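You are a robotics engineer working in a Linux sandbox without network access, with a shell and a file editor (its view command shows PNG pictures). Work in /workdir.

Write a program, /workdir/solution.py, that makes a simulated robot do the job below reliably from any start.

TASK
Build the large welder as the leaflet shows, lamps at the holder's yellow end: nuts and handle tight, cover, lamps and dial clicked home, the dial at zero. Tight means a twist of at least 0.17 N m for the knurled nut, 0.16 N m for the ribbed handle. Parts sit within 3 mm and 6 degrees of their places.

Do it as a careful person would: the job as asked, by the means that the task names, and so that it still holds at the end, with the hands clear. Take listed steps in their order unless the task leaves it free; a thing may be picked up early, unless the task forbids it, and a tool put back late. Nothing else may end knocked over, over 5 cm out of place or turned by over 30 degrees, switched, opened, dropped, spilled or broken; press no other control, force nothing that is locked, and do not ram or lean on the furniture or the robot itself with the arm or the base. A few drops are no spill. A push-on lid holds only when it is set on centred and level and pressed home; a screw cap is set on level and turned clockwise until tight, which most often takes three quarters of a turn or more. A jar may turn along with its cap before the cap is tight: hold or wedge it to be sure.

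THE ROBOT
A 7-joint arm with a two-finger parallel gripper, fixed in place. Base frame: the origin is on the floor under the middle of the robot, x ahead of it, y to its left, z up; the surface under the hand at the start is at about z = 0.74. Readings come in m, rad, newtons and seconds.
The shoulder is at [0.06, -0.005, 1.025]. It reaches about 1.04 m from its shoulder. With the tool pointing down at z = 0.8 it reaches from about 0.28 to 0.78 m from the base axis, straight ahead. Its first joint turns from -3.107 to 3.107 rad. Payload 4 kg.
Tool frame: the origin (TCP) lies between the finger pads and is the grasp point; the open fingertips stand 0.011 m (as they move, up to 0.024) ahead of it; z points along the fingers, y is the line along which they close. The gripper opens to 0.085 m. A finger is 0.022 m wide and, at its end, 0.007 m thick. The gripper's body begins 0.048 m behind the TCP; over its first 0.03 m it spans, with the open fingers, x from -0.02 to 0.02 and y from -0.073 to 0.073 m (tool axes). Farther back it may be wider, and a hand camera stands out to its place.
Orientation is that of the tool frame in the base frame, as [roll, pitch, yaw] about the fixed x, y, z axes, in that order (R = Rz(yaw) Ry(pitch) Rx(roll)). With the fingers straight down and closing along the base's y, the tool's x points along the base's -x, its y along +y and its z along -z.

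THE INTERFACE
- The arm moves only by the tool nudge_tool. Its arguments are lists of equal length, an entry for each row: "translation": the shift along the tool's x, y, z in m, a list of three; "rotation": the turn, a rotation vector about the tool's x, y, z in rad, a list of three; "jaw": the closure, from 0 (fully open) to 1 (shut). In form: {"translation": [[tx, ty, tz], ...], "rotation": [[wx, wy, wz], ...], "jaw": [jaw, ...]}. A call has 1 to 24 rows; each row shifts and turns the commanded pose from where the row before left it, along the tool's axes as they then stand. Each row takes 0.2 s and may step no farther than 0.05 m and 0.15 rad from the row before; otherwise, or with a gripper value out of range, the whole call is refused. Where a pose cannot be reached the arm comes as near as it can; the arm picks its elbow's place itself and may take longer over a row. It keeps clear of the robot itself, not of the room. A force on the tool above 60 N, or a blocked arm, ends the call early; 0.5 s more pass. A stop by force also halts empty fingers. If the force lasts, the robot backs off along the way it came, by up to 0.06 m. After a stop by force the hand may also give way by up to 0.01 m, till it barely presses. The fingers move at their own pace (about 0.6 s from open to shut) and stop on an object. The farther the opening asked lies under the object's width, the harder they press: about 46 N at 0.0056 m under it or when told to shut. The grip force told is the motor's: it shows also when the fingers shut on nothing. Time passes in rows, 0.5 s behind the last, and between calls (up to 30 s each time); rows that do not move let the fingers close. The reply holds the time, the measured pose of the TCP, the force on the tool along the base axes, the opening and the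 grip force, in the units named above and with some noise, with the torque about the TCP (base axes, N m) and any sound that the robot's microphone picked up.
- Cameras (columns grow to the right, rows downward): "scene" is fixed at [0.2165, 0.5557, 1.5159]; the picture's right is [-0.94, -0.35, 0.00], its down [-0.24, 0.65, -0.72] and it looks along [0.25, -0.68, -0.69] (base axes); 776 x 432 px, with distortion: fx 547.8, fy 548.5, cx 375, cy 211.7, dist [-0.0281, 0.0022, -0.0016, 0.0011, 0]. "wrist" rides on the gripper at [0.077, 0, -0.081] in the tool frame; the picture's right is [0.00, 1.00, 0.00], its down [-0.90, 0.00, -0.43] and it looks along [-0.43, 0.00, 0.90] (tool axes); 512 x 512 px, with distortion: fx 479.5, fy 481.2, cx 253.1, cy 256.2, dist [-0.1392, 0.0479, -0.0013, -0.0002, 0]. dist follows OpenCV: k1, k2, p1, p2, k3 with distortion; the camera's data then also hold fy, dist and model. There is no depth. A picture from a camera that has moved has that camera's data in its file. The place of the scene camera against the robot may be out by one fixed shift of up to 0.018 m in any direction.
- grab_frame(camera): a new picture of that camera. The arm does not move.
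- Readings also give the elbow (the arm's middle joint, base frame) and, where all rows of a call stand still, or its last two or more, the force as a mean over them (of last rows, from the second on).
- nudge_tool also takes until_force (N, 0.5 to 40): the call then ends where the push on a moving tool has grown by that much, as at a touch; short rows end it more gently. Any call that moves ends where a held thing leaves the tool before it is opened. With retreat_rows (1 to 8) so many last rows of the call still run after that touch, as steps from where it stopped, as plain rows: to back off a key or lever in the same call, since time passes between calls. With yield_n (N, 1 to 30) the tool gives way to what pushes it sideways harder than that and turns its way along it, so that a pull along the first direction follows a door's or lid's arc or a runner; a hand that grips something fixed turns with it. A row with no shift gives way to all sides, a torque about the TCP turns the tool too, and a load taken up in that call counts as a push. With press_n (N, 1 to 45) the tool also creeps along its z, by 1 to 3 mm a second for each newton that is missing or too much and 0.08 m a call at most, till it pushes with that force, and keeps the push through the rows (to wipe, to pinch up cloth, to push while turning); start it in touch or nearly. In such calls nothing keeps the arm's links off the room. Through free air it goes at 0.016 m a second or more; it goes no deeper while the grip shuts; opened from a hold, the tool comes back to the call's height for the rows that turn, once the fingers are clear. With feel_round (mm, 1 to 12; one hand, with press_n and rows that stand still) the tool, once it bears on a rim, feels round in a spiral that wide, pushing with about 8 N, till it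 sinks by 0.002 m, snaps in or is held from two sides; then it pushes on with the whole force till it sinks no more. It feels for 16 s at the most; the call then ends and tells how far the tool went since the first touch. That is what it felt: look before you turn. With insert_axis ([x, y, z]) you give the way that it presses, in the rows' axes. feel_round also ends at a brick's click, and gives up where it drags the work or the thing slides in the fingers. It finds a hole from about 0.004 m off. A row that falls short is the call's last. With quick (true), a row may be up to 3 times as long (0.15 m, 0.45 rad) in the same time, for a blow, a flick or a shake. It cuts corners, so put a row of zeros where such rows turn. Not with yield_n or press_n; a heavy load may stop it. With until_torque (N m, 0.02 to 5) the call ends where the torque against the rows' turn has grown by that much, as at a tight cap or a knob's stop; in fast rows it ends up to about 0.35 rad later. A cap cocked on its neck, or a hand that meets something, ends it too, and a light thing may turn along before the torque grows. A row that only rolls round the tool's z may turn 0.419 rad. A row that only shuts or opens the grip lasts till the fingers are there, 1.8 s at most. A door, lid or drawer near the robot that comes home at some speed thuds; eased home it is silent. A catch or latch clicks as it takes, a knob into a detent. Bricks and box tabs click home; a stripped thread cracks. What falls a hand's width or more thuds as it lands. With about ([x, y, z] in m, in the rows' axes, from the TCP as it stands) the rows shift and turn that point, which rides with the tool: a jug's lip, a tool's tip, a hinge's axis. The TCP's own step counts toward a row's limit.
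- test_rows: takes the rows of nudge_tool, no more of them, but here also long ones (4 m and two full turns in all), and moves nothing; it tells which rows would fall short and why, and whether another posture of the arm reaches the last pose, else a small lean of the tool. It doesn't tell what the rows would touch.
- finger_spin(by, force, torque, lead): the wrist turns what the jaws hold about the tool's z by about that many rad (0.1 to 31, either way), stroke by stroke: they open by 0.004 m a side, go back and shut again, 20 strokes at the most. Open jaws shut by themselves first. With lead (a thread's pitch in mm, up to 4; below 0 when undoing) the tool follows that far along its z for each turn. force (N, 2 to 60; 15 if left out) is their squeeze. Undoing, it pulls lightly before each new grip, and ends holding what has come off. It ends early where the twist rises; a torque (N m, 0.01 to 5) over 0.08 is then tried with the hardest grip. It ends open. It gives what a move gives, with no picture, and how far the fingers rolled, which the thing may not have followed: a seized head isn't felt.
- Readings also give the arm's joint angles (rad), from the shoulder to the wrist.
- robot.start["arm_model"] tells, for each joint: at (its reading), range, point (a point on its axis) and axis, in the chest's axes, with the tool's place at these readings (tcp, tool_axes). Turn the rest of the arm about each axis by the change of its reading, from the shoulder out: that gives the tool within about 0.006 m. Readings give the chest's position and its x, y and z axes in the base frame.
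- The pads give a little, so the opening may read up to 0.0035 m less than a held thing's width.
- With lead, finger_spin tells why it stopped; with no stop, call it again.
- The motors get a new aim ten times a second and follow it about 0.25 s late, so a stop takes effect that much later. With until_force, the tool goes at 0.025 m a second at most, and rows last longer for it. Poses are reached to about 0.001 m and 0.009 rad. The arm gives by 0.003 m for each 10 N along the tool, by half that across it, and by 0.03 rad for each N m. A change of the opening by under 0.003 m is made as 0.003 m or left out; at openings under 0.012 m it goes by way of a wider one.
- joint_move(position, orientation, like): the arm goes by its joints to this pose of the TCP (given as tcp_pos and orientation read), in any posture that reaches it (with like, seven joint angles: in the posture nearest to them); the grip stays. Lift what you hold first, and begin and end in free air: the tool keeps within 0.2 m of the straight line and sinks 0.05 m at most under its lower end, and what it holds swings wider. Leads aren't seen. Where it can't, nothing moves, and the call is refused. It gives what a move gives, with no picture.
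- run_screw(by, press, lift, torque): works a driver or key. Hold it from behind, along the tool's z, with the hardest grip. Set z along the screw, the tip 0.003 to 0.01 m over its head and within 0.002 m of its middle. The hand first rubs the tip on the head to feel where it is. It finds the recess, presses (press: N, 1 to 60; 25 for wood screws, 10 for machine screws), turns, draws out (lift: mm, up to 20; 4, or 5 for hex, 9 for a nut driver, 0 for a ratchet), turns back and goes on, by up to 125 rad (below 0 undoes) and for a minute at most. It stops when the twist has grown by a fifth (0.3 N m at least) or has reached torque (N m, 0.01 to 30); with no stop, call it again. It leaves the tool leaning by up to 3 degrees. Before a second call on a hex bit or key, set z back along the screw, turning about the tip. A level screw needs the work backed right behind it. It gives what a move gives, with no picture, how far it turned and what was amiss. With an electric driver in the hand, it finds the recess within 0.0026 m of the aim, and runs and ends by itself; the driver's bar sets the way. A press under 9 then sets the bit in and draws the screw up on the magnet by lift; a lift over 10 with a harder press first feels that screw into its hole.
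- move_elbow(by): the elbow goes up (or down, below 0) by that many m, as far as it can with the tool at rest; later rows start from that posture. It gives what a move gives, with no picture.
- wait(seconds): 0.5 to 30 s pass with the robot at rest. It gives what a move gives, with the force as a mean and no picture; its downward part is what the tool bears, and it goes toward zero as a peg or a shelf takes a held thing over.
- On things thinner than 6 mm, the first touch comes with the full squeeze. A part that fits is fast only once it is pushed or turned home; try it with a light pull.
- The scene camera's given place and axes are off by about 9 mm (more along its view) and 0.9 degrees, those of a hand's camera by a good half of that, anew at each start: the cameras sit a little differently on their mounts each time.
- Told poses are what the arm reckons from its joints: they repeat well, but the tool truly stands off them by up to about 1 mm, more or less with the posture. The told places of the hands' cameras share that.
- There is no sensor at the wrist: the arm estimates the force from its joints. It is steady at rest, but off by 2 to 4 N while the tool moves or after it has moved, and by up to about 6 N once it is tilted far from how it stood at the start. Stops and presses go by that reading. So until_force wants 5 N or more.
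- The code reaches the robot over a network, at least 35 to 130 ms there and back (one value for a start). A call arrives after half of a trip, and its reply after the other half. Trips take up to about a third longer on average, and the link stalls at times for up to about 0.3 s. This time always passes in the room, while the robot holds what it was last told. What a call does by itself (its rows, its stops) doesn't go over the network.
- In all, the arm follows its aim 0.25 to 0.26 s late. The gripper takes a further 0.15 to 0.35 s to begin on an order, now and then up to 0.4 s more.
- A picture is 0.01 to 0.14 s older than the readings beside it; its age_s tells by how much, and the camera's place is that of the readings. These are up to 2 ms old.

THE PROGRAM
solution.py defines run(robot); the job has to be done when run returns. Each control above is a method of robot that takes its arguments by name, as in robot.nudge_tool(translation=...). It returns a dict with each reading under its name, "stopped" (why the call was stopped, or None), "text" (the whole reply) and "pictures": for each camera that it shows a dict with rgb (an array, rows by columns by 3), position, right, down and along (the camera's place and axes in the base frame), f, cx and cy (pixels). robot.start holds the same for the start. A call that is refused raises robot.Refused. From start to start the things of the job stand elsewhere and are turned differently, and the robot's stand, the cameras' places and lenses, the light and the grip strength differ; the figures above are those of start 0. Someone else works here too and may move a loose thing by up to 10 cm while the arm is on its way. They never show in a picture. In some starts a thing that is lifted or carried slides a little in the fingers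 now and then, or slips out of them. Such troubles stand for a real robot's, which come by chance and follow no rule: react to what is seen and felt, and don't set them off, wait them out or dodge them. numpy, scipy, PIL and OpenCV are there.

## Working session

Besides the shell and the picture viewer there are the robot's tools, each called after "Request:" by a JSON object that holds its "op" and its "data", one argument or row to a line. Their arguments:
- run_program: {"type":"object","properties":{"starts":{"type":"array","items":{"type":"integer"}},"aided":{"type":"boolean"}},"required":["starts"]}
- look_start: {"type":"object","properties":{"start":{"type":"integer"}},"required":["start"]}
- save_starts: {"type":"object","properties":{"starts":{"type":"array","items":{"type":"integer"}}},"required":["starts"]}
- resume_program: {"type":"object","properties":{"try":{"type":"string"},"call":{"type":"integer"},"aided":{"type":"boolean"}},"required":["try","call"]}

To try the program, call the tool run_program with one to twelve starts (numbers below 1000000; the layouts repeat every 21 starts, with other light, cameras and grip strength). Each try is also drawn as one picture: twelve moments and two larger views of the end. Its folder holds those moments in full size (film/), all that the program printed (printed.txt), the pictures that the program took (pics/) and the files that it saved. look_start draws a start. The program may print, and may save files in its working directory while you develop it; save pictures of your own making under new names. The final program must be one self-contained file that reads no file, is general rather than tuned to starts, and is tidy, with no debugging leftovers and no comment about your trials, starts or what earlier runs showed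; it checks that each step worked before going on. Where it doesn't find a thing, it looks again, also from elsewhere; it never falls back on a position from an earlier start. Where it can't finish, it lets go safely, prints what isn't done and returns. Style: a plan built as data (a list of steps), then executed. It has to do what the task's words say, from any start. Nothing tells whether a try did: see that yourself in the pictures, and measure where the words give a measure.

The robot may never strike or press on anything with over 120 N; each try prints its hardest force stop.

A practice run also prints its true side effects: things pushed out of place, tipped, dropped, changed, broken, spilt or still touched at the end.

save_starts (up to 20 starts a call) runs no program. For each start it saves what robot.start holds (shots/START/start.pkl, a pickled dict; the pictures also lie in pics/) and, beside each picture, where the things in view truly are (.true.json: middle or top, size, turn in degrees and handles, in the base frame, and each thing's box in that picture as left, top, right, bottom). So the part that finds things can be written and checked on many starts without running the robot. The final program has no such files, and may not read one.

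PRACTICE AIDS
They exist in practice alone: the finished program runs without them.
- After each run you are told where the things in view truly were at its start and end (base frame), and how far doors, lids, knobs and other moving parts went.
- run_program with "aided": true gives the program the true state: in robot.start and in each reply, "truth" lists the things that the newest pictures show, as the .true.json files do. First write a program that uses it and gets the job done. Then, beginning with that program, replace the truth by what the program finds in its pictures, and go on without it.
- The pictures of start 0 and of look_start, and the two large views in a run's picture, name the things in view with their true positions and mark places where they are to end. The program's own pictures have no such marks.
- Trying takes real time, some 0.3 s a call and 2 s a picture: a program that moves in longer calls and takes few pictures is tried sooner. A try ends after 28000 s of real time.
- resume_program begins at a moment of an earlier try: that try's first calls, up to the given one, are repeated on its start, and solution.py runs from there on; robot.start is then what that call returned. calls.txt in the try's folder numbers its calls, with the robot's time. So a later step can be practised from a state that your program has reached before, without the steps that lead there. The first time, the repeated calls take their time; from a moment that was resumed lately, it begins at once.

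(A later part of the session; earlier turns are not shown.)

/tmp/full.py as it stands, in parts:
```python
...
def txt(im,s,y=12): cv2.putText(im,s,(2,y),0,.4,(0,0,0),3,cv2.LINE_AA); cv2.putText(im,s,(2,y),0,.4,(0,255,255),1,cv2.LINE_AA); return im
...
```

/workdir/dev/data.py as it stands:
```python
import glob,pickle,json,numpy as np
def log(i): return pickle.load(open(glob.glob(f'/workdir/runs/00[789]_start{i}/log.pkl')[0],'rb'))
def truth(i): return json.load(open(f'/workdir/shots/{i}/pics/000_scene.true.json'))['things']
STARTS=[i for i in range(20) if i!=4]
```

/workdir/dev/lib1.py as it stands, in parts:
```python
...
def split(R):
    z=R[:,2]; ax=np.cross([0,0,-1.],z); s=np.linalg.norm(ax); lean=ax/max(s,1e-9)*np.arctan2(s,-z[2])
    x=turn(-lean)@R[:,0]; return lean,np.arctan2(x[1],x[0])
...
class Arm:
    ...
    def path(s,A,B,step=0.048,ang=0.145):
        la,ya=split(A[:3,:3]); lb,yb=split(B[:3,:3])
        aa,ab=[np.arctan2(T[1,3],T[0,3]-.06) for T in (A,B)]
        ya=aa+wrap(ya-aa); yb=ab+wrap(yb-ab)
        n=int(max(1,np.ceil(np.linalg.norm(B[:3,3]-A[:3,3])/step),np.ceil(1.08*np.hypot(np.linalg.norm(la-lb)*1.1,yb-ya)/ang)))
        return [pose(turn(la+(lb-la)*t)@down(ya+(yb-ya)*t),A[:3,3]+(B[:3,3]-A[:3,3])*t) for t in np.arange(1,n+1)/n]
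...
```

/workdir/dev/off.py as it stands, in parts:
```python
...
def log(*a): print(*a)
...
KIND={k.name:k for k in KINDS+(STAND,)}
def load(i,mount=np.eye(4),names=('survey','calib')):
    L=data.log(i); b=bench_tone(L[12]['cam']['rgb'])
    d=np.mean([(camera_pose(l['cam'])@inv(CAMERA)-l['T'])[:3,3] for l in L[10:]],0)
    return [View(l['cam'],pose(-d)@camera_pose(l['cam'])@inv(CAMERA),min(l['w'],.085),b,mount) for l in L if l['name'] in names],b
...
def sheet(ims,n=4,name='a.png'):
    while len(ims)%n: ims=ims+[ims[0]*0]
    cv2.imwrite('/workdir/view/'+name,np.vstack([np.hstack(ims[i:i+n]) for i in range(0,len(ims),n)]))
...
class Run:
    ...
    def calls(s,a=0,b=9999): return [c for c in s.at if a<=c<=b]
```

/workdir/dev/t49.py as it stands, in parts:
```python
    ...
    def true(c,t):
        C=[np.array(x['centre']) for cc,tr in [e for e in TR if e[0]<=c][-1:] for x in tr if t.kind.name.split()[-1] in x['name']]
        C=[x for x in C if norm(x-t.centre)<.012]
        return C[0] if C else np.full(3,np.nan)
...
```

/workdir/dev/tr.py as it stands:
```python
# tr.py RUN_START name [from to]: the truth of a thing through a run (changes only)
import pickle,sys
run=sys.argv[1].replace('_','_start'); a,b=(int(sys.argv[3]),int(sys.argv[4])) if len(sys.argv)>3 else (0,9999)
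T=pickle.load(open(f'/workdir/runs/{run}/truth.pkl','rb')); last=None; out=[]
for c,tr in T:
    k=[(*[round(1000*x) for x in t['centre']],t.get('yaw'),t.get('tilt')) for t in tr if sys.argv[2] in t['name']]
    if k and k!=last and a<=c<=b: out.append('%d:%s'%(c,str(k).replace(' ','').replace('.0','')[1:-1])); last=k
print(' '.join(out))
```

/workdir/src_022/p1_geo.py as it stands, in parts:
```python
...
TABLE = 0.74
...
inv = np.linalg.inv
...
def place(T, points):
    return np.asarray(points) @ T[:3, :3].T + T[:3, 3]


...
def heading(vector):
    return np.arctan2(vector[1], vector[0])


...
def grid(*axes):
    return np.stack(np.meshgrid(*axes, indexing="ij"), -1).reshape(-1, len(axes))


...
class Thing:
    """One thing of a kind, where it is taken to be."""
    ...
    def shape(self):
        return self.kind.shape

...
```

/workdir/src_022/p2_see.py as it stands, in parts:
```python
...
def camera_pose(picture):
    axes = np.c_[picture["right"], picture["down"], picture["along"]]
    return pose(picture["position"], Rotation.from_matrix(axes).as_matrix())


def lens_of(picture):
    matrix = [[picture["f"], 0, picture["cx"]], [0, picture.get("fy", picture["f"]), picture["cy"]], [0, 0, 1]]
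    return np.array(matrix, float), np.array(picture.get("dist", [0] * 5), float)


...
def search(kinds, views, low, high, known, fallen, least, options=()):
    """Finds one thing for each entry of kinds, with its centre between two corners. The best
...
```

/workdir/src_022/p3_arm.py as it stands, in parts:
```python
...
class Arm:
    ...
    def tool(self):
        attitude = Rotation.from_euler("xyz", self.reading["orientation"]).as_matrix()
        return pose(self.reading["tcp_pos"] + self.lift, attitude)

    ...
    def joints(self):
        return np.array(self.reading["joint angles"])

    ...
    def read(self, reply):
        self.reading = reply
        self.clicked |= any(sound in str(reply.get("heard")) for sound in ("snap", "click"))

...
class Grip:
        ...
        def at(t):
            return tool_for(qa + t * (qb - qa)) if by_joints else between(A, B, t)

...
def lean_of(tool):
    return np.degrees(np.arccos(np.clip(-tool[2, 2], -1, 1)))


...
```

View /workdir/view/a.png

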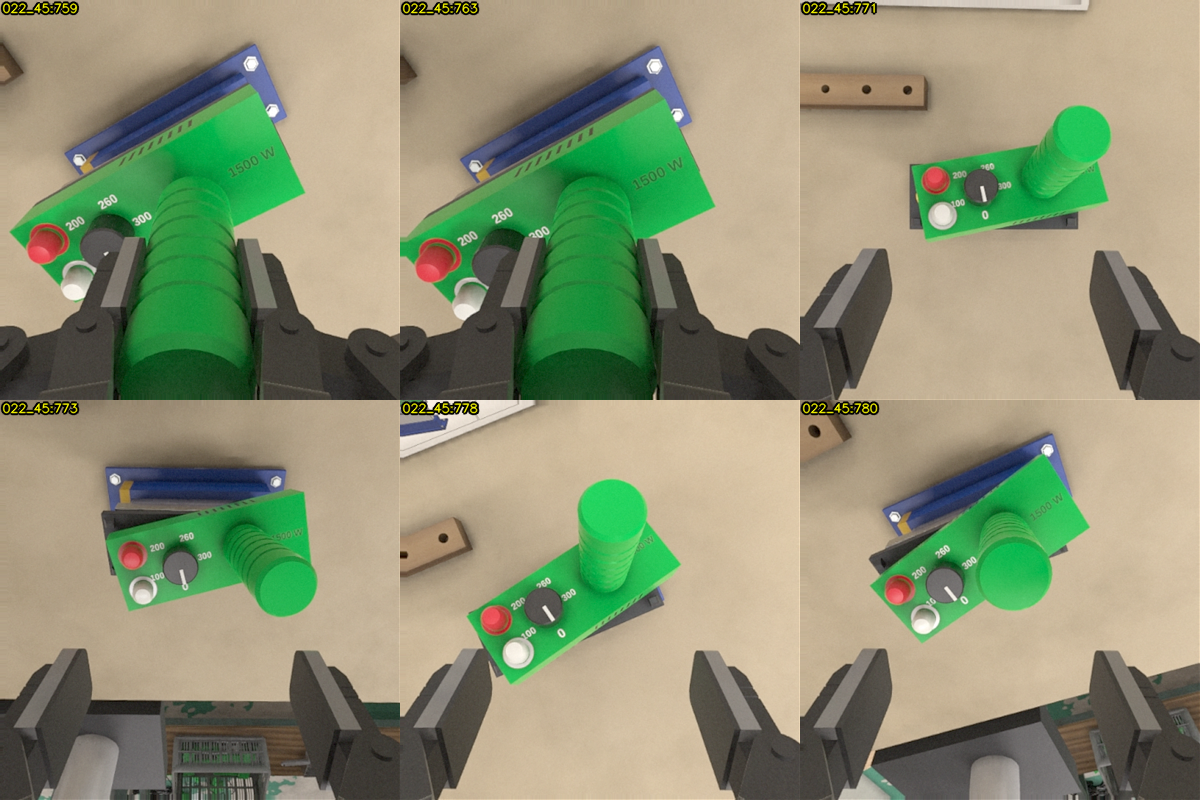

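```bash
cd /workdir/dev; export OMP_NUM_THREADS=1; python3 s.py 022 45 cover 1 | grep -vE "rebase|base|hand "; python3 s.py 022 45 "red lamp" 1 | grep -vE "rebase|base|hand " | tail -14; cat > t60.py <<'EOF'
from off import *
import re
for d in sorted(glob.glob('/workdir/runs/02[12]_start*')):
    n=os.path.basename(d); L=open(d+'/log.txt').read()
    if '== handle' not in L: continue
    H=L.split('== handle')[1]; m=re.search(r'\n *(\d+) +\d+ +spin',H)
    if not m: continue
    c=int(m.group(1)); r=Run(n); k=max(x for x in r.at if x<c); rec=r.rec[r.at[k]]
    P=rec['load'][0][1]; tool=rec['tool']; cov=[Thing(KIND[a],T) for a,T,_,_ in rec['things'] if a=='cover'][0]
    stud=place(cov.pose,(.024,0,.028)); loc=place(inv(tool),stud)
    cl=re.findall(r'press (\d+)',L.split('== cover')[1].split('== dial')[0])
    print(n,c,'load',P[:3,3]*1000,'stud in tool',loc*1000,'lean %.2f'%lean_of(tool),'yaw %.0f'%np.degrees(heading(tool[:3,0])),'clicks',cl[-2:], open(d+'/joints.txt').read().splitlines()[c-3].split(' ',2)[2])
EOF
python3 t60.py
```

```text
 562 == cover cpu 161 [-0.28, 0.74, 0.11, 1.02, -0.02, 1.52, 0.37]
 566 seen cover (692.5 -351.7 759.3) yaw -71.5 lean 0.0 s 0.78 [-0.2 -0.1 -0.3 | 0 0 0] [78.4 45.1]
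 568 last 0.97 e0.79 [-0.2 0.0 0.0 | 0 0 -1] lean 0
 571 gripped 58.1/58.0 41N [0.5 0.2 -0.2 | -1 -2 0]
 579 down 0.9 [0.4 -0.2 0.9 | -2 -2 4] [-3.6 1.2 7.9]
 584 touch 0.7
 585 EXTRA heard snap
 585 press 15 -0.6 [-3.6 1.3 14.8] 
 586 press 25 -0.6 [-5. 0.9 24.6] 
 592 check [79.3 82.2] [-0.2 0.2 0.1 | 0 -0 3]
 682 last 0.85 e0.70 [0.2 -0.9 0.0 | -0 -0 -19] lean 0
 685 gripped 15.6/15.6 40N [-0.3 0.0 -0.7 | -1 1 -1]
 691 down -0.1 [0.4 0.3 -0.1 | 1 1 2] [-2.4 0.7 5.7]
 698 seen red lamp (512.5 89.7 746.5) yaw 89.5 lean 89.9 s 0.32 [1.0 0.0 -1.0 | 0 0 -12] [55.1 3. ]
 698 SOUGHT red lamp (514.1 89.7 747.5) yaw 90.1 lean 90.0 s 0.57
 700 last 0.98 e0.70 [0.3 -0.1 0.0 | -0 0 6] lean 60
 703 gripped 15.6/15.6 41N [-0.0 -0.3 -0.2 | -2 -3 4]
 712 down 0.6 [0.7 -0.1 0.6 | -3 -4 -0] [-0.6 -0.3 8.4]
 717 touch 0.5
 718 press 15 -0.1 [-3.8 0.6 15.8] 
 719 EXTRA heard snap
 719 press 25 -1.3 [-4.5 1.9 24.4] 
 720 press 35 -1.5 [-3.2 1.7 35.1] 
 727 check [58.9 62.7] [0.1 -0.0 -1.0 | -0 0 0]
021_start29 640 load [ 0.77 -0.08 62.23] stud in tool [ 0.26  0.13 66.96] lean 0.22 yaw -30 clicks ['25', '35'] [-0.63, 0.67, -0.27, 1.19, 0.18, 1.3, -0.14]
021_start34 628 load [ 0.35 -0.   62.64] stud in tool [-0.43  0.44 67.14] lean 0.03 yaw -14 clicks ['25', '35'] [-0.0, 0.54, 0.38, 1.43, -0.21, 1.21, 0.16]
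021_start35 700 load [ 0.02 -0.01 62.32] stud in tool [-0.3  -0.16 67.05] lean 0.12 yaw -14 clicks ['15', '25'] [-0.28, 0.56, 0.07, 1.37, -0.04, 1.21, 0.11]
021_start40 690 load [ 0.4  -0.02 62.41] stud in tool [ 0.22 -0.   66.67] lean 0.10 yaw -15 clicks ['25', '35'] [-0.36, 0.66, -0.29, 1.22, 0.18, 1.29, -0.19]
021_start44 678 load [ 0.03  0.02 61.56] stud in tool [-0.08 -0.16 66.01] lean 0.15 yaw -14 clicks ['25', '35'] [-0.36, 0.68, -0.13, 1.17, 0.08, 1.3, -0.0]
021_start52 652 load [ 1.09 -0.01 63.13] stud in tool [ 0.7   0.12 67.32] lean 0.06 yaw -16 clicks ['25', '35'] [-0.33, 0.56, -0.01, 1.38, 0.01, 1.21, 0.04]
021_start59 648 load [ 0.21 -0.04 62.41] stud in tool [-0.05 -0.96 66.82] lean 0.25 yaw -29 clicks ['25', '35'] [-0.25, 0.72, 0.27, 1.1, -0.18, 1.35, -0.02]
022_start24 789 load [ 0.06 -0.02 62.58] stud in tool [-0.61 -0.61 66.88] lean 0.15 yaw -29 clicks ['15', '25'] [-0.46, 0.6, -0.08, 1.3, 0.05, 1.24, -0.13]
022_start27 848 load [ 0.01  0.01 62.52] stud in tool [-0.85  0.2  66.51] lean 0.19 yaw -14 clicks ['15', '25'] [-0.3, 0.56, 0.05, 1.38, -0.03, 1.21, 0.11]
022_start42 778 load [ 0.4  -0.18 63.26] stud in tool [ 0.36 -0.06 67.24] lean 0.33 yaw -14 clicks ['25', '35'] [-0.51, 0.72, -0.6, 1.21, 0.4, 1.33, -0.32]
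022_start43 728 load [-0.5   0.19 63.04] stud in tool [-0.85  0.37 67.03] lean 0.09 yaw -30 clicks ['35', '45'] [-0.51, 0.66, -0.02, 1.2, 0.01, 1.29, -0.03]
022_start45 764 load [ 0.15  0.11 62.68] stud in tool [-0.67  0.18 67.28] lean 0.27 yaw -29 clicks ['15', '25'] [-0.52, 0.61, -0.19, 1.29, 0.11, 1.25, -0.18]
022_start46 750 load [ 0.24 -0.03 62.18] stud in tool [-1.07 -0.08 66.79] lean 0.36 yaw -30 clicks ['25', '35'] [-0.49, 0.66, 0.0, 1.2, 0.0, 1.29, -0.02]
022_start47 842 load [ 0.41 -0.   63.16] stud in tool [-0.33  0.04 66.82] lean 0.13 yaw -30 clicks ['25', '35'] [-0.65, 0.64, -0.43, 1.29, 0.26, 1.26, -0.3]
022_start48 720 load [-0.38 -0.06 63.13] stud in tool [-0.44 -0.42 67.01] lean 0.06 yaw -15 clicks ['15', '25'] [-0.3, 0.56, 0.06, 1.37, -0.03, 1.21, 0.09]
022_start49 764 load [-0.17  0.05 62.66] stud in tool [-0.71  0.12 66.88] lean 0.06 yaw -29 clicks ['15', '25'] [-0.47, 0.65, 0.07, 1.2, -0.04, 1.28, 0.03]
022_start51 815 load [ 0.64  0.1  62.77] stud in tool [ 0.01  0.2  66.83] lean 0.31 yaw -15 clicks ['25', '35'] [-0.1, 0.68, 0.4, 1.18, -0.26, 1.32, 0.22]
022_start54 661 load [-0.23 -0.02 63.99] stud in tool [-0.12 -0.42 69.08] lean 0.26 yaw -29 clicks ['25', '35'] [-0.22, 0.79, 0.54, 1.01, -0.38, 1.42, 0.17]
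022_start55 641 load [ 0.44 -0.01 62.17] stud in tool [-0.42  0.09 66.61] lean 0.09 yaw -14 clicks ['25', '35'] [-0.33, 0.54, -0.16, 1.42, 0.09, 1.19, -0.09]
```

```bash
cd /workdir/dev; python3 - <<'EOF'
import glob,re,os,collections
C=collections.Counter()
for d in sorted(glob.glob('/workdir/runs/0*_start*')):
    if not os.path.exists(d+'/log.txt') or not os.path.exists(d+'/calls.txt'): continue
    T={}
    for l in open(d+'/calls.txt'):
        w=l.split()
        try: T[int(w[0])]=float(w[1])
        except: pass
    step=''; seq=[]
    def flush():
        global seq
        if seq: C[(step[:6] if 'handle' in step else 'nut',' | '.join(s for s in seq))]+=1
        seq=[]
    for l in open(d+'/log.txt'):
        if ' == ' in l: flush(); step=l.split('== ')[1]
        m=re.match(r' *(\d+) +\d+ +spin ([\d.]+) (.*?) ?[\d.]+ \[',l)
        if m:
            c=int(m.group(1)); seq.append('%.0f/%ss %s'%(float(m.group(2)),'%d'%(5*round((T.get(c,0)-T.get(c-1,0))/5)),m.group(3)[-9:]))
    flush()
for k,v in sorted(C.items()): print(v,k[0],k[1][:150])
EOF
grep -h -A1 "torque asked for 0" ../runs/022_start55/log.txt | tail -1 | cut -c1-500
```

```text
15 handle 16/65s  | 2/25s asked for
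3 handle 16/65s  | 2/30s asked for
4 handle 16/65s  | 3/25s asked for
1 handle 16/65s  | 3/25s asked for | 0/10s asked for
1 handle 16/65s  | 3/25s asked for | 0/10s asked for | 0/10s asked for | 0/10s asked for
2 handle 16/65s  | 3/30s asked for
2 handle 16/65s  | 3/35s asked for
1 handle 4/55s n nothing | 0/0s d nothing | 0/0s d nothing | 0/0s d nothing
1 nut 16/60s  | 16/70s  | 16/70s  | 16/70s  | 0/0s n nothing | 0/0s d nothing | 16/60s  | 16/70s  | 16/70s  | 16/70s  | 16/70s  | 13/75s  | 16/60s  | 16/70s
1 nut 16/60s  | 16/70s  | 5/40s asked for
50 nut 16/60s  | 16/70s  | 6/40s asked for
4 nut 16/60s  | 16/70s  | 6/45s asked for
6 nut 16/60s  | 16/70s  | 6/50s asked for
1 nut 16/60s  | 16/70s  | 7/45s asked for
7 nut 16/60s  | 16/70s  | 7/50s asked for
1 nut 16/60s  | 16/75s  | 6/40s asked for
1 nut 16/65s  | 16/70s  | 16/70s  | 16/70s  | 16/70s  | 16/70s  | 16/60s  | 16/70s  | 16/70s  | 16/70s  | 13/65s  | 0/0s d nothing | 16/60s  | 16/70s  | 16/
2 nut 16/65s  | 16/70s  | 6/40s asked for
1 nut 16/65s  | 16/70s  | 6/50s asked for
1 nut 16/65s  | 16/70s  | 7/50s asked for
1 nut 16/70s  | 16/70s  | 9/55s n nothing | 0/0s d nothing | 0/0s d nothing | 0/0s d nothing | 16/60s  | 16/70s  | 16/70s  | 13/65s  | 16/70s  | 13/70s  | 1
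1 nut 18/65s  | 16/70s  | 4/35s asked for
 642 1518     t: 1517.7 | tcp_pos: [0.5498, -0.114, 0.9579] | orientation: [3.14, -0.001, -2.311] | wrist_force: [-0.1, 1.6, -2.4] | mean force: [0.14, 1.63, -2.56] | wrist_torque: [-0.22, 0.14, 0.1] | gripper_width: 0.05 | gripper_force: 0.0 | joint angles: [0.133, 0.574, 0.606, 1.447, -0.333, 1.227, -1.799] | elbow: [0.2899, 0.024, 1.376] | chest position: [0.0, 0.0, 1.0247] | chest axes: [[1.0, 0.0, 0.0], [0.0, 1.0, 0.0], [0.0, 0
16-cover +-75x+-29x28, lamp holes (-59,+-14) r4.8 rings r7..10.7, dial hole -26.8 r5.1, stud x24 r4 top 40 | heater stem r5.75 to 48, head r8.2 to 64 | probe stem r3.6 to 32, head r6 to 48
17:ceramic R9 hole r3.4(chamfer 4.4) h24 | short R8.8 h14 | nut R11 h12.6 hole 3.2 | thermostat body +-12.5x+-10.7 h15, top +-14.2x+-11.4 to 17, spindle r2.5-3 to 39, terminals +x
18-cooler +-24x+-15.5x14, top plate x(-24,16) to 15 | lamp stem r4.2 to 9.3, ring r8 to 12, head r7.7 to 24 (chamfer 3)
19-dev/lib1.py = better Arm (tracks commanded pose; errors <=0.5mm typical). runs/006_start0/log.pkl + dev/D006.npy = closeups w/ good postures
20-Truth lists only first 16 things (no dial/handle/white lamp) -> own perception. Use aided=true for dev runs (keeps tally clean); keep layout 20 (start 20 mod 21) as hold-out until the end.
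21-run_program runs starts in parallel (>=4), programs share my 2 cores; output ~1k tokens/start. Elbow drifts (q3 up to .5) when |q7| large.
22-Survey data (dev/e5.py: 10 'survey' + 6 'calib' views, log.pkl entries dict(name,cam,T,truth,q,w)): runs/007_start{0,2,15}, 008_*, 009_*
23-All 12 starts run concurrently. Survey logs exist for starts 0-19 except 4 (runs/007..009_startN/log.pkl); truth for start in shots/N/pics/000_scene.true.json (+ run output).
--
```

```bash
cd /workdir/dev; export OMP_NUM_THREADS=1; python3 s.py 022 48 dial 1 | grep -vE "rebase|EXTRA stops"; python3 tr.py 022_48 cover 560 600; python3 s.py 022 46 dial 1 | grep -vE "rebase"; python3 - <<'EOF'
import pickle
T=pickle.load(open('/workdir/runs/022_start49/truth.pkl','rb'))
last={}
for c,tr in T:
    for t in tr:
        if 'die' in t['name']:
            k=tuple(round(1000*x) for x in t['centre'])+(t.get('tilt'),)
            if last.get(t['name'])!=k: print(c,t['name'],k); last[t['name']]=k
EOF
grep -E "STAGE|stock|==" ../runs/022_start49/log.txt | cut -c1-110 | tail -24; grep stock ../runs/022_start49/log.txt | head -1 | tr ';' '\n' | grep -E "rack|leaf|holder"
```

```text
 553 == dial cpu 139 [-0.31, 0.71, -0.14, 1.02, 0.12, 1.56, 0.18]
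 557 seen dial (724.6 -415.3 747.9) yaw 176.0 lean 0.0 s 0.80 [-0.2 -0.4 -0.2 | 0 0 4] 
 559 last 0.95 e0.76 [-0.1 -0.1 0.0 | 0 0 5] lean 15
 562 gripped 25.6/25.6 41N [-0.3 -0.4 -0.6 | 4 1 3]
 563 hand [0.0 -0.0 0.0 | -1 0 3] skew [ 0.5 -0. -0.6] e 0.75
 566 hand [0.1 0.0 -0.1 e 0.75
 566 base [0.2 0.1 0.0 | -0 0 -1] arm [0.1 -0.4 -0.4 | 2 1 1]
 568 hand [0.1 0.0 -0.1 e 0.75
 568 base [0.0 0.1 0.0 | -0 0 -1] arm [0.2 -0.2 -0.1 | 1 0 1]
 570 down 1.5 [0.1 0.2 1.5 | -1 -8 -0] [-2.1 -0.5 -0.6]
 575 touch 0.4
 576 press 15 -0.1 [-1.7 0.8 14.9] 
 577 EXTRA heard snap
 577 press 25 -0.9 [-3.8 0. 25. ] 
 578 press 35 -1.0 [-6. 0.5 34.7] 
 579 STOP stopped in row 1: the force on the tool passed its limit at 60 N (the [1.9 0.1 -30.7 | -7 -4 -0] [-0.8 -0.5 0.6]
 583 check [73.2 80.3] [-0.1 -0.7 -0.3 | -0 0 -5]
560:(551,-141,886,-90,0) 576:(552,-141,886,-90,0) 577:(553,-141,886,-90,1) 579:(551,-141,886,-90,0)
 555 == dial cpu 137 [-0.41, 0.8, -0.01, 0.84, 0.07, 1.64, 0.4]
 561 seen dial (749.3 -478.6 747.8) yaw 81.3 lean 0.0 s 0.80 [0.2 -0.2 -0.3 | 0 0 1] 
 564 last 0.99 e0.77 [-0.1 -0.1 0.0 | 0 0 1] lean 32
 567 gripped 26.9/25.6 42N [0.2 -0.2 1.7 | -1 -1 -1]
 568 hand [-0.7 0.1 0.0 | 74 0 128] skew [-0.2 0. 0.2] e 0.59
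 572 hand [-0.1 -0.1 -0.2 e 0.64
 572 base [0.1 -0.1 0.0 | 0 0 2] arm [0.5 0.1 0.0 | 1 2 -3]
 574 hand [-0.0 -0.1 -0.1 e 0.63
 574 base [0.2 0.1 0.0 | -0 0 2] arm [0.4 0.3 -0.6 | 1 2 1]
 577 down 2.1 [0.1 0.6 2.1 | -1 0 1] [-1.3 1.8 7.6]
 582 touch 0.7
 583 press 15 0.4 [-0.8 1.2 14.7] 
 584 EXTRA heard snap
 584 press 25 -0.7 [-2.7 2.7 24.6] 
 585 press 35 -0.5 [-3.8 4.3 35.8] 
 592 check [65.4 80.4] [-0.3 -1.1 0.1 | -0 -0 144]
 592 TROUBLE the dial isn't in its place
 597 seen dial (549.6 -212.3 902.9) yaw -81.4 lean 0.0 s 0.68 [-0.1 0.1 0.7 | -0 0 -3] 
 599 last 0.83 e0.72 [0.2 -0.2 0.0 | 0 0 -1] lean 0
 602 gripped 25.5/25.6 42N [-0.2 -0.3 -0.9 | 4 1 1]
 603 hand [0.5 0.0 0.0 | -0 -0 9] skew [-0.1 0. 0.1] e 0.76
 603 TURN 0.13178321957725458
 604 turned [-0.01, 0.14, -0.03] 0.0023056080634002996
 608 touch -0.4
 609 press 15 -0.5 [-2.5 3.7 15. ] 
 615 check [72.2 80.8] [-0.3 -0.9 0.3 | -0 -0 17]
 179  286 == second ceramic spacer cpu 55 [-0.45, 0.83, -0.1, 0.99, 0.13, 1.48, 0.35]
 204  324 == heat shield cpu 59 [-0.44, 0.83, -0.09, 1.0, 0.13, 1.47, 0.35]
 229  362 == first short spacer cpu 60 [-0.45, 0.82, -0.11, 1.0, 0.14, 1.47, 0.35]
 253  398 == second short spacer cpu 61 [-0.41, 0.8, -0.0, 0.98, 0.06, 1.5, 0.4]
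 277  436 == flange cpu 67 [-0.46, 0.81, -0.12, 0.97, 0.14, 1.51, 0.35]
 302  476 == first nut cpu 69 [-0.38, 0.79, 0.08, 0.95, 0.0, 1.54, 0.44]
 307  483   STAGE knurled nut (329.7 -400.7 750.9) yaw 0.0 lean 90.0 s 0.00 
 327  525   STAGE knurled nut (329.7 -400.7 746.0) yaw 60.0 lean 0.0 s 0.00 
 371  593   STAGE knurled nut (409.7 -320.7 750.9) yaw -90.0 lean 90.0 s 0.00 
 392  647   STAGE knurled nut (409.7 -320.7 746.0) yaw 60.0 lean 0.0 s 0.00 
 438  889 == second nut cpu 96 [-0.37, 0.78, 0.09, 0.95, 0.0, 1.55, 0.44]
 442  895   STAGE knurled nut (409.7 -320.7 746.0) yaw -30.0 lean 0.0 s 0.00 
 483 1131 == thermostat cpu 100 [-0.43, 0.79, -0.04, 0.94, 0.09, 1.55, 0.38]
 511 1191 == cooler cpu 108 [-0.44, 0.81, -0.09, 0.83, 0.12, 1.65, 0.37]
 538 1255 == cover cpu 121 [-0.51, 0.81, -0.26, 0.93, 0.23, 1.57, 0.3]
 568 1305 == dial cpu 124 [-0.48, 0.82, -0.2, 0.83, 0.2, 1.65, 0.33]
 602 1357 == white lamp cpu 128 [-0.49, 0.8, -0.22, 0.84, 0.2, 1.66, 0.33]
 606 1362   STAGE white lamp (409.7 -320.7 747.8) yaw -120.0 lean 90.0 s 0.00 
 651 1446 == red lamp cpu 146 [-0.47, 0.79, -0.16, 0.85, 0.17, 1.65, 0.34]
 655 1457   STAGE red lamp (509.7 99.3 747.8) yaw 90.0 lean 90.0 s 0.00 
 709 1569 == handle cpu 187 [-0.46, 0.79, -0.14, 0.86, 0.15, 1.64, 0.35]
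 713 1575   STAGE handle (329.7 -400.7 756.8) yaw 120.0 lean 90.0 s 0.00 
 730 1604   STAGE handle (329.7 -400.7 786.5) yaw 180.0 lean 0.0 s 0.00 
 771 1759 == end cpu 195 [-0.39, 0.72, 0.09, 0.73, -0.04, 1.74, 0.46]
  47   52 stock holder (549.7 -240.7 757.9) yaw -90.1 lean 0.0 s 0.88
 rack (674.8 -41.1 752.6) yaw -90.1 lean 0.0 s 0.90
 leaflet (854.7 -250.4 872.3) yaw 1.0 lean 30.0 s 0.84
 leaflet's stand (876.6 -250.0 745.9) yaw 1.0 lean 0.0 s 0.00
```

```bash
cd /workdir/dev; python3 - <<'EOF'
import json,glob,collections,pickle
names=collections.defaultdict(list)
for f in sorted(glob.glob('/workdir/shots/*/pics/*.true.json')):
    J=json.load(open(f)); J=J if isinstance(J,list) else J.get('things',J)
    for t in J: names[t['name']].append((f.split('/')[3],t))
for n,v in names.items(): print(n,len(v), v[0][1] if 'die' in n else '')
EOF
python3 - <<'EOF'
import cv2,numpy as np
a=cv2.imread('/workdir/runs/022_start49/pics/000_scene.png'); 
import glob
fs=sorted(glob.glob('/workdir/runs/022_start49/film/*')); print(fs)
b=cv2.imread(fs[-1]); print(a.shape,b.shape)
cv2.imwrite('/workdir/view/a.png',np.vstack([a,cv2.resize(b,(a.shape[1],int(b.shape[0]*a.shape[1]/b.shape[1])))]))
EOF
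```

```text
large heating plate 40 
cartridge heater 80 
temperature probe 40 
ceramic spacer 80 
short spacer 80 
heat shield 40 
mounting flange 40 
long-spindle thermostat 40 
finned cooler 40 
knurled nut 78 
large welder cover 40 
red panel lamp 40 
white panel lamp 2 
['/workdir/runs/022_start49/film/00_0s.png', '/workdir/runs/022_start49/film/01_31s.png', '/workdir/runs/022_start49/film/02_114s.png', '/workdir/runs/022_start49/film/03_161s.png', '/workdir/runs/022_start49/film/04_255s.png', '/workdir/runs/022_start49/film/05_360s.png', '/workdir/runs/022_start49/film/06_560s.png', '/workdir/runs/022_start49/film/07_840s.png', '/workdir/runs/022_start49/film/08_1074s.png', '/workdir/runs/022_start49/film/09_1255s.png', '/workdir/runs/022_start49/film/10_1569s.png', '/workdir/runs/022_start49/film/11_1762s.png']
(432, 776, 3) (400, 640, 3)
```

View /workdir/runs/022_start49/film.png

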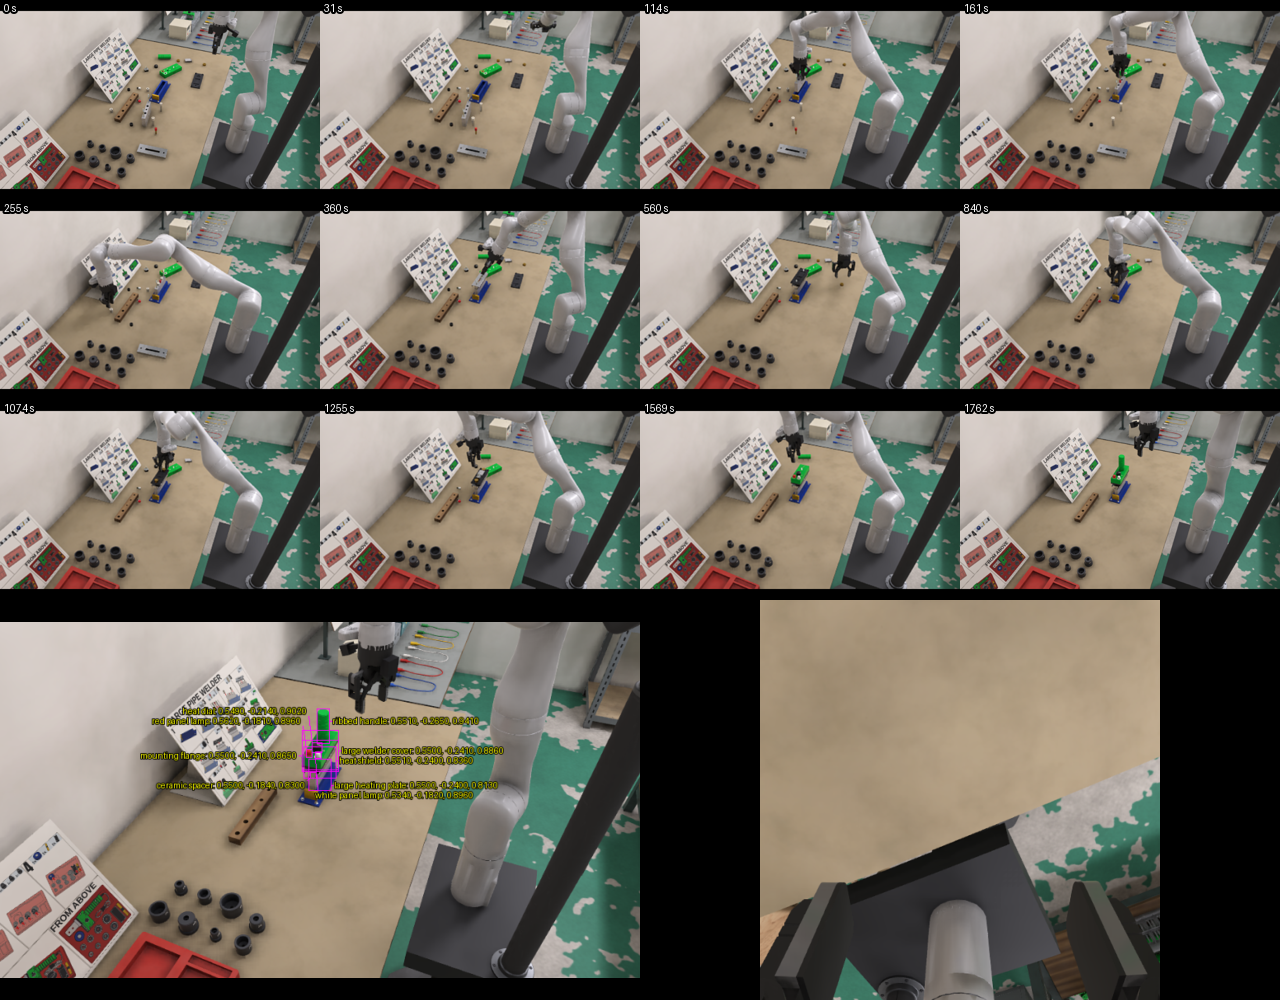

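```bash
cd /workdir/dev; python3 - <<'EOF'
import cv2,numpy as np,glob
fs=sorted(glob.glob('/workdir/runs/022_start49/film/*'))
ims=[cv2.resize(cv2.imread(f)[270:400,120:340],None,fx=1.5,fy=1.5,interpolation=cv2.INTER_CUBIC) for f in fs]
for im,f in zip(ims,fs): cv2.putText(im,f.split('/')[-1][:-4],(3,14),0,.5,(0,255,255),1)
cv2.imwrite('/workdir/view/a.png',np.vstack([np.hstack(ims[i:i+4]) for i in (0,4,8)]))
EOF
grep -E "^ *(1[0-9][0-9]|2[0-3][0-9]) " ../runs/022_start49/log.txt | grep -E "==|last|STAGE|seen" | cut -c1-120
```

```text
 103  167 == first heater cpu 46 [-0.42, 0.85, -0.04, 0.97, 0.09, 1.47, 0.38]
 107  173   seen cartridge heater (484.6 -88.9 773.7) yaw 0.0 lean 0.0 s 0.66 [-0.1 0.3 0.5 | 0 0 0] 
 109  177   last 0.80 e0.60 [-0.1 -0.0 0.0 | 0 0 0] lean 0
 128  206 == second heater cpu 50 [-0.44, 0.86, -0.1, 0.96, 0.13, 1.47, 0.35]
 132  213   seen cartridge heater (482.7 27.1 773.4) yaw 0.0 lean 0.0 s 0.65 [-0.1 0.0 0.3 | 0 0 0] 
 134  216   last 0.78 e0.61 [-0.1 0.1 0.0 | 0 0 0] lean 0
 153  247 == first ceramic spacer cpu 53 [-0.43, 0.87, -0.08, 0.95, 0.11, 1.48, 0.36]
 157  252   seen ceramic spacer (742.9 20.2 751.9) yaw 0.0 lean 0.0 s 0.74 [-0.1 0.4 0.2 | 0 0 0] 
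 159  255   last 0.78 e0.73 [-0.2 -0.2 0.0 | 0 0 0] lean 0
 179  286 == second ceramic spacer cpu 55 [-0.45, 0.83, -0.1, 0.99, 0.13, 1.48, 0.35]
 183  291   seen ceramic spacer (624.9 -221.9 751.8) yaw 0.0 lean 0.0 s 0.67 [-0.1 -0.1 0.1 | 0 0 0] 
 183  291   seen white lamp (686.5 -220.8 748.3) yaw -171.9 lean 90.0 s 0.65 [-0.1 -0.1 0.8 | 0 -0 0] [65.1  8.2]
 185  294   last 0.96 e0.79 [0.4 0.1 0.0 | 0 0 0] lean 0
 204  324 == heat shield cpu 59 [-0.44, 0.83, -0.09, 1.0, 0.13, 1.47, 0.35]
 208  330   seen heat shield (421.2 184.2 748.0) yaw 8.0 lean 0.0 s 0.66 [0.2 0.2 0.6 | 0 0 0] 
 210  332   last 0.96 e0.74 [-0.5 0.1 0.0 | 0 0 -0] lean 0
 229  362 == first short spacer cpu 60 [-0.45, 0.82, -0.11, 1.0, 0.14, 1.47, 0.35]
 233  370   seen short spacer (592.9 67.9 747.5) yaw 0.0 lean 0.0 s 0.84 [0.5 0.5 0.6 | 0 0 0] 
 235  372   last 0.97 e0.79 [-0.3 -0.4 0.0 | 0 0 0] lean 0
```

View /workdir/view/a.png

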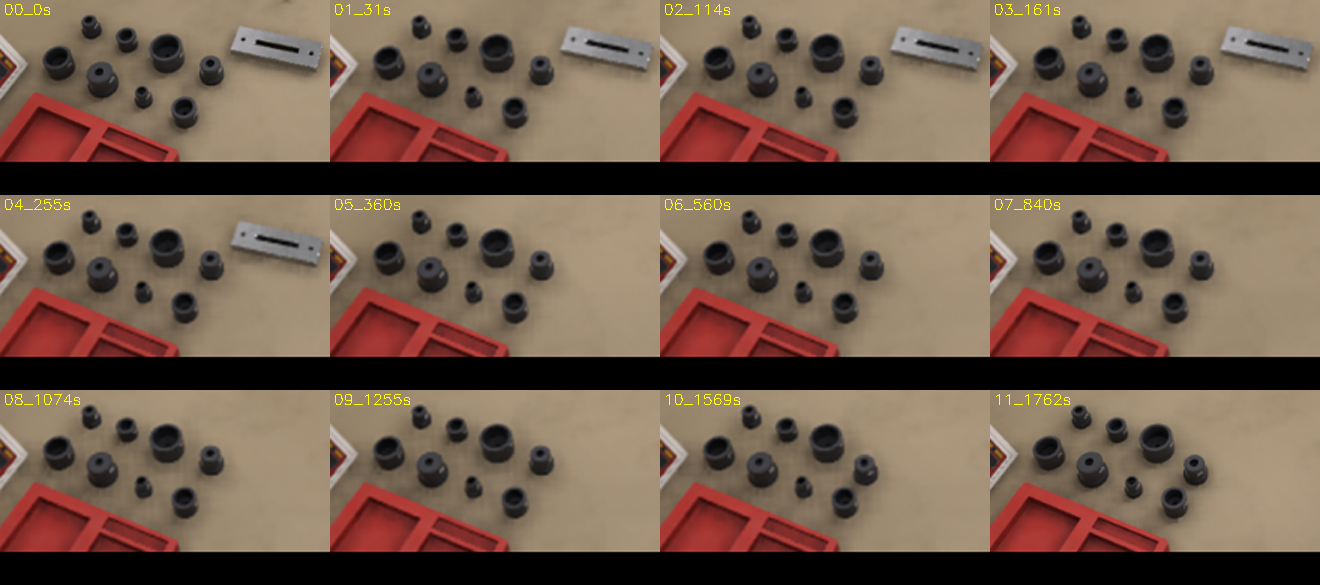

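```bash
cd /workdir/dev; export OMP_NUM_THREADS=1; cat > t61.py <<'EOF'
from off import *
ims=[]
for i in range(20):
    th=pickle.load(open(f'found{i}.pkl','rb')); H=th[0][1][:3,3]
    f=f'/workdir/shots/{i}/pics/000_scene.png'; p=json.load(open(f[:-3]+'json')); im=cv2.imread(f)
    K,D=lens_of(p); C=camera_pose(p)
    xs=np.arange(.45,-.35,-.004); ys=np.arange(.85,-.7,-.004)
    P=np.c_[grid(xs,ys)+H[:2],np.full(len(xs)*len(ys),TABLE+.01)]; L=place(inv(C),P)
    uv=cv2.projectPoints(L,np.zeros(3),np.zeros(3),K,D)[0].reshape(len(xs),len(ys),2).astype(np.float32)
    t=cv2.remap(im,uv[...,0],uv[...,1],cv2.INTER_LINEAR)
    j=int((.85-.48)/.004); t[:,j]=(0,255,255); ims.append(txt(t,str(i)))
sheet(ims,4)
EOF
python3 t61.py
```

```text
(no output)
```

View /workdir/view/a.png

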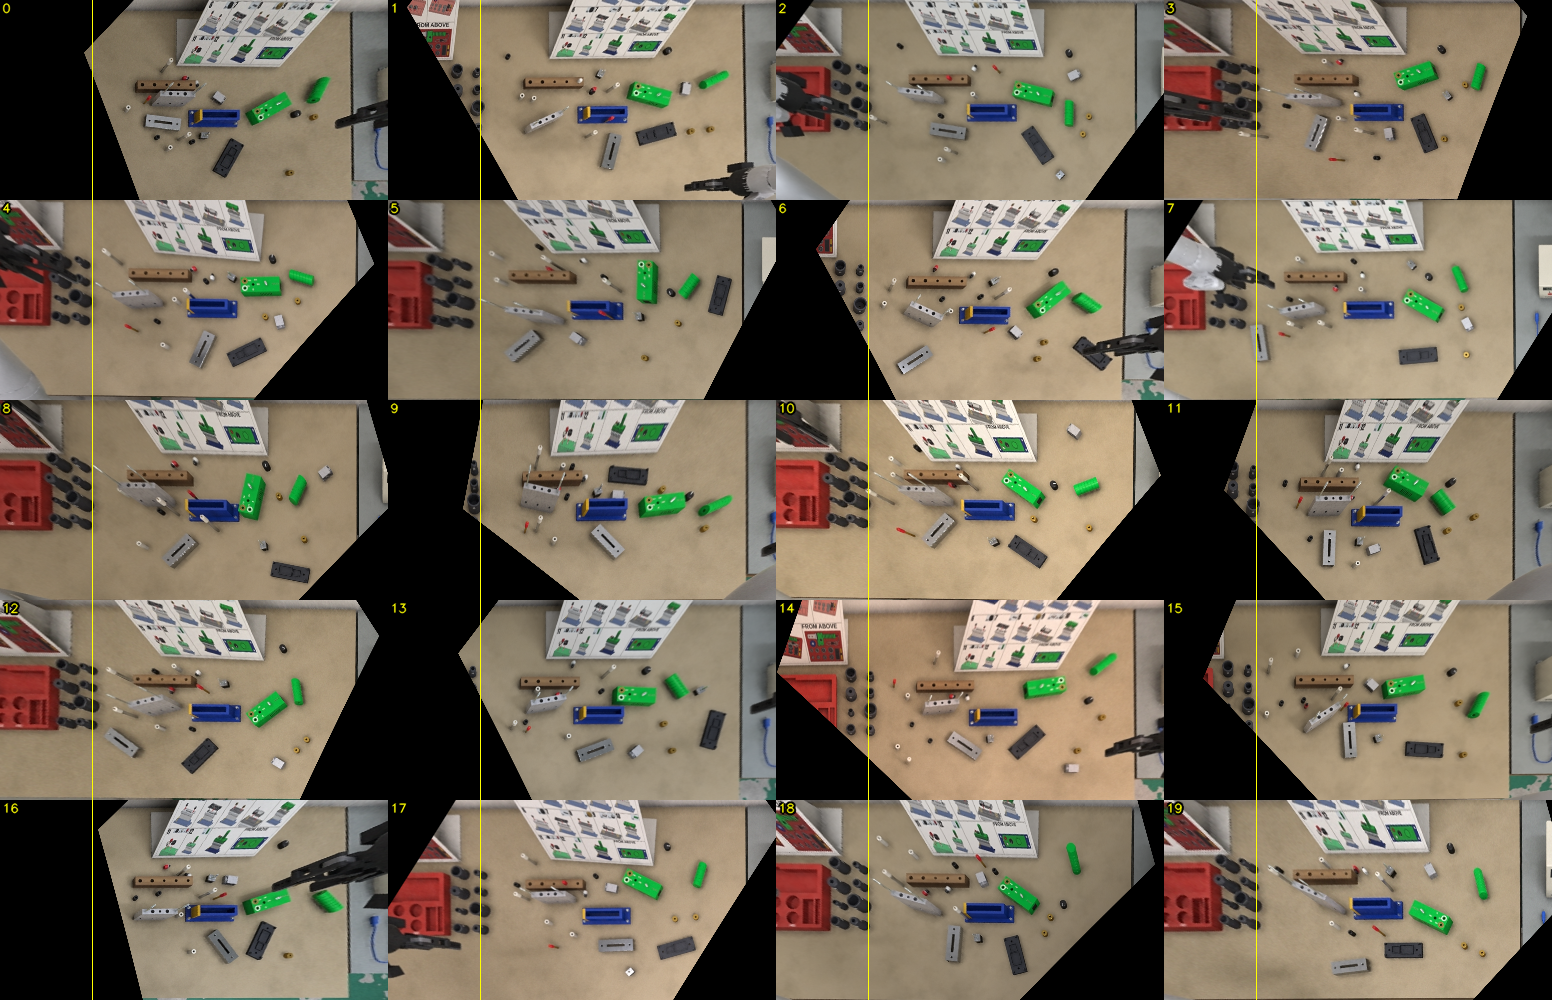

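```bash
cd /workdir/dev; export OMP_NUM_THREADS=1 OPENBLAS_NUM_THREADS=1; grep -n "others(\|self.things" ../src/p4_bench.py ../src/p5_job.py | cut -c1-170; for d in ../runs/022_start*; do echo -n "$(basename $d) "; awk '/== dial/{f=1} /== white/{f=0} f&&/check|hand.*skew/' $d/log.txt | sed -E 's/.*\| *-?[0-9]+ +-?[0-9]+ +(-?[0-9]+)\].*/\1/' | tr '\n' ' '; echo; done
```

```text
../src/p4_bench.py:28:        self.arm, self.things, self.load, self.latest = arm, [], None, None
../src/p4_bench.py:31:    def others(self, *left_out):
../src/p4_bench.py:32:        return [thing for thing in self.things if thing not in left_out]
../src/p4_bench.py:37:        return beside(thing, self.things) + held
../src/p4_bench.py:42:        self.things.append(self.latest)
../src/p4_bench.py:46:        return route(arm.aim, arm.joints, goal, max(arm.width, arm.opening), self.things, self.load)
../src/p4_bench.py:80:        blockers = [thing for thing in self.things if 0.012 < thing.distance([target])[0] < 0.2]
../src/p4_bench.py:92:            free = not hidden and clearance(hand, self.things, min(0.025, headroom(hand))) >= 0.025
../src/p4_bench.py:148:        self.things = [self.holder]
../src/p4_bench.py:155:                and all(other.cast(view.eye, (top - view.eye)[None])[0][0] > 1 for other in self.others(thing))]
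../src/p4_bench.py:159:        for thing in self.things:
../src/p4_bench.py:161:            if thing.loose and clear and settle(thing, clear, beside(thing, self.things)).score < LEAST_SCORE:
../src/p4_bench.py:163:        self.things = [thing for thing in self.things if thing.score or not thing.loose]
../src/p4_bench.py:164:        for view, thing in itertools.product(views, self.things):
../src/p4_bench.py:169:            wanted = [kind for kind in group for _ in range(kind.count - sum(thing.kind is kind for thing in self.things))]
../src/p4_bench.py:170:            found = search(wanted, views, *area, self.things, fallen, least)
../src/p4_bench.py:175:            self.things += found + stands
../src/p4_bench.py:176:        for thing in self.things:
../src/p4_bench.py:179:        log("stock", "; ".join(desc(thing) for thing in self.things))  #DEV
../src/p4_bench.py:185:            drops = [other.cast(origin, -Z[None])[0][0] for other in beside(thing, self.things, 0.0)]
../src/p4_bench.py:194:        near = [thing for thing in self.things if thing.distance([middle])[0] < reach + 0.15]
../src/p4_bench.py:197:                seen = settle(thing, views, beside(thing, self.things))
../src/p4_bench.py:209:                       self.others(*options), True, SURE_SCORE, options.values())
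../src/p4_bench.py:244:            return [thing for thing in self.things if thing.kind is kind and thing.loose]
../src/p4_bench.py:246:        if not parts() or any(thing.loose and not thing.score for thing in self.things):
../src/p4_bench.py:251:                                              clearance([part], self.others(part), 0.05)))
../src/p4_bench.py:256:        room = np.min([thing.distance(spots + (TABLE + 0.01) * Z) for thing in self.others(part)], axis=0)
../src/p5_job.py:56:        others, lifted = self.bench.others(part), Thing(part.kind, raised(source, 0.008))
../src/p5_job.py:202:        plan = body.kind.hold[2] < 75 and plan_carry(body, goals, self.bench.others(part), self.arm.aim)
../src/p5_job.py:213:        plan = headroom([part]) < 0.004 and norm((spot - part.centre)[:2]) > 0.07 and plan_rake(part, spot, bench.others(part))
../src/p5_job.py:293:        for part in bench.others():
022_start24 7 4 
022_start27 -3 -17 
022_start42 7 9 
022_start43 1 -4 
022_start45 -13 -16 
022_start46 128 144 9 17 
022_start47 4 6 
022_start48 3 -5 
022_start49 1 -4 
022_start51 10 43 29 22 
022_start54 -0 57 
022_start55 20 9 
```

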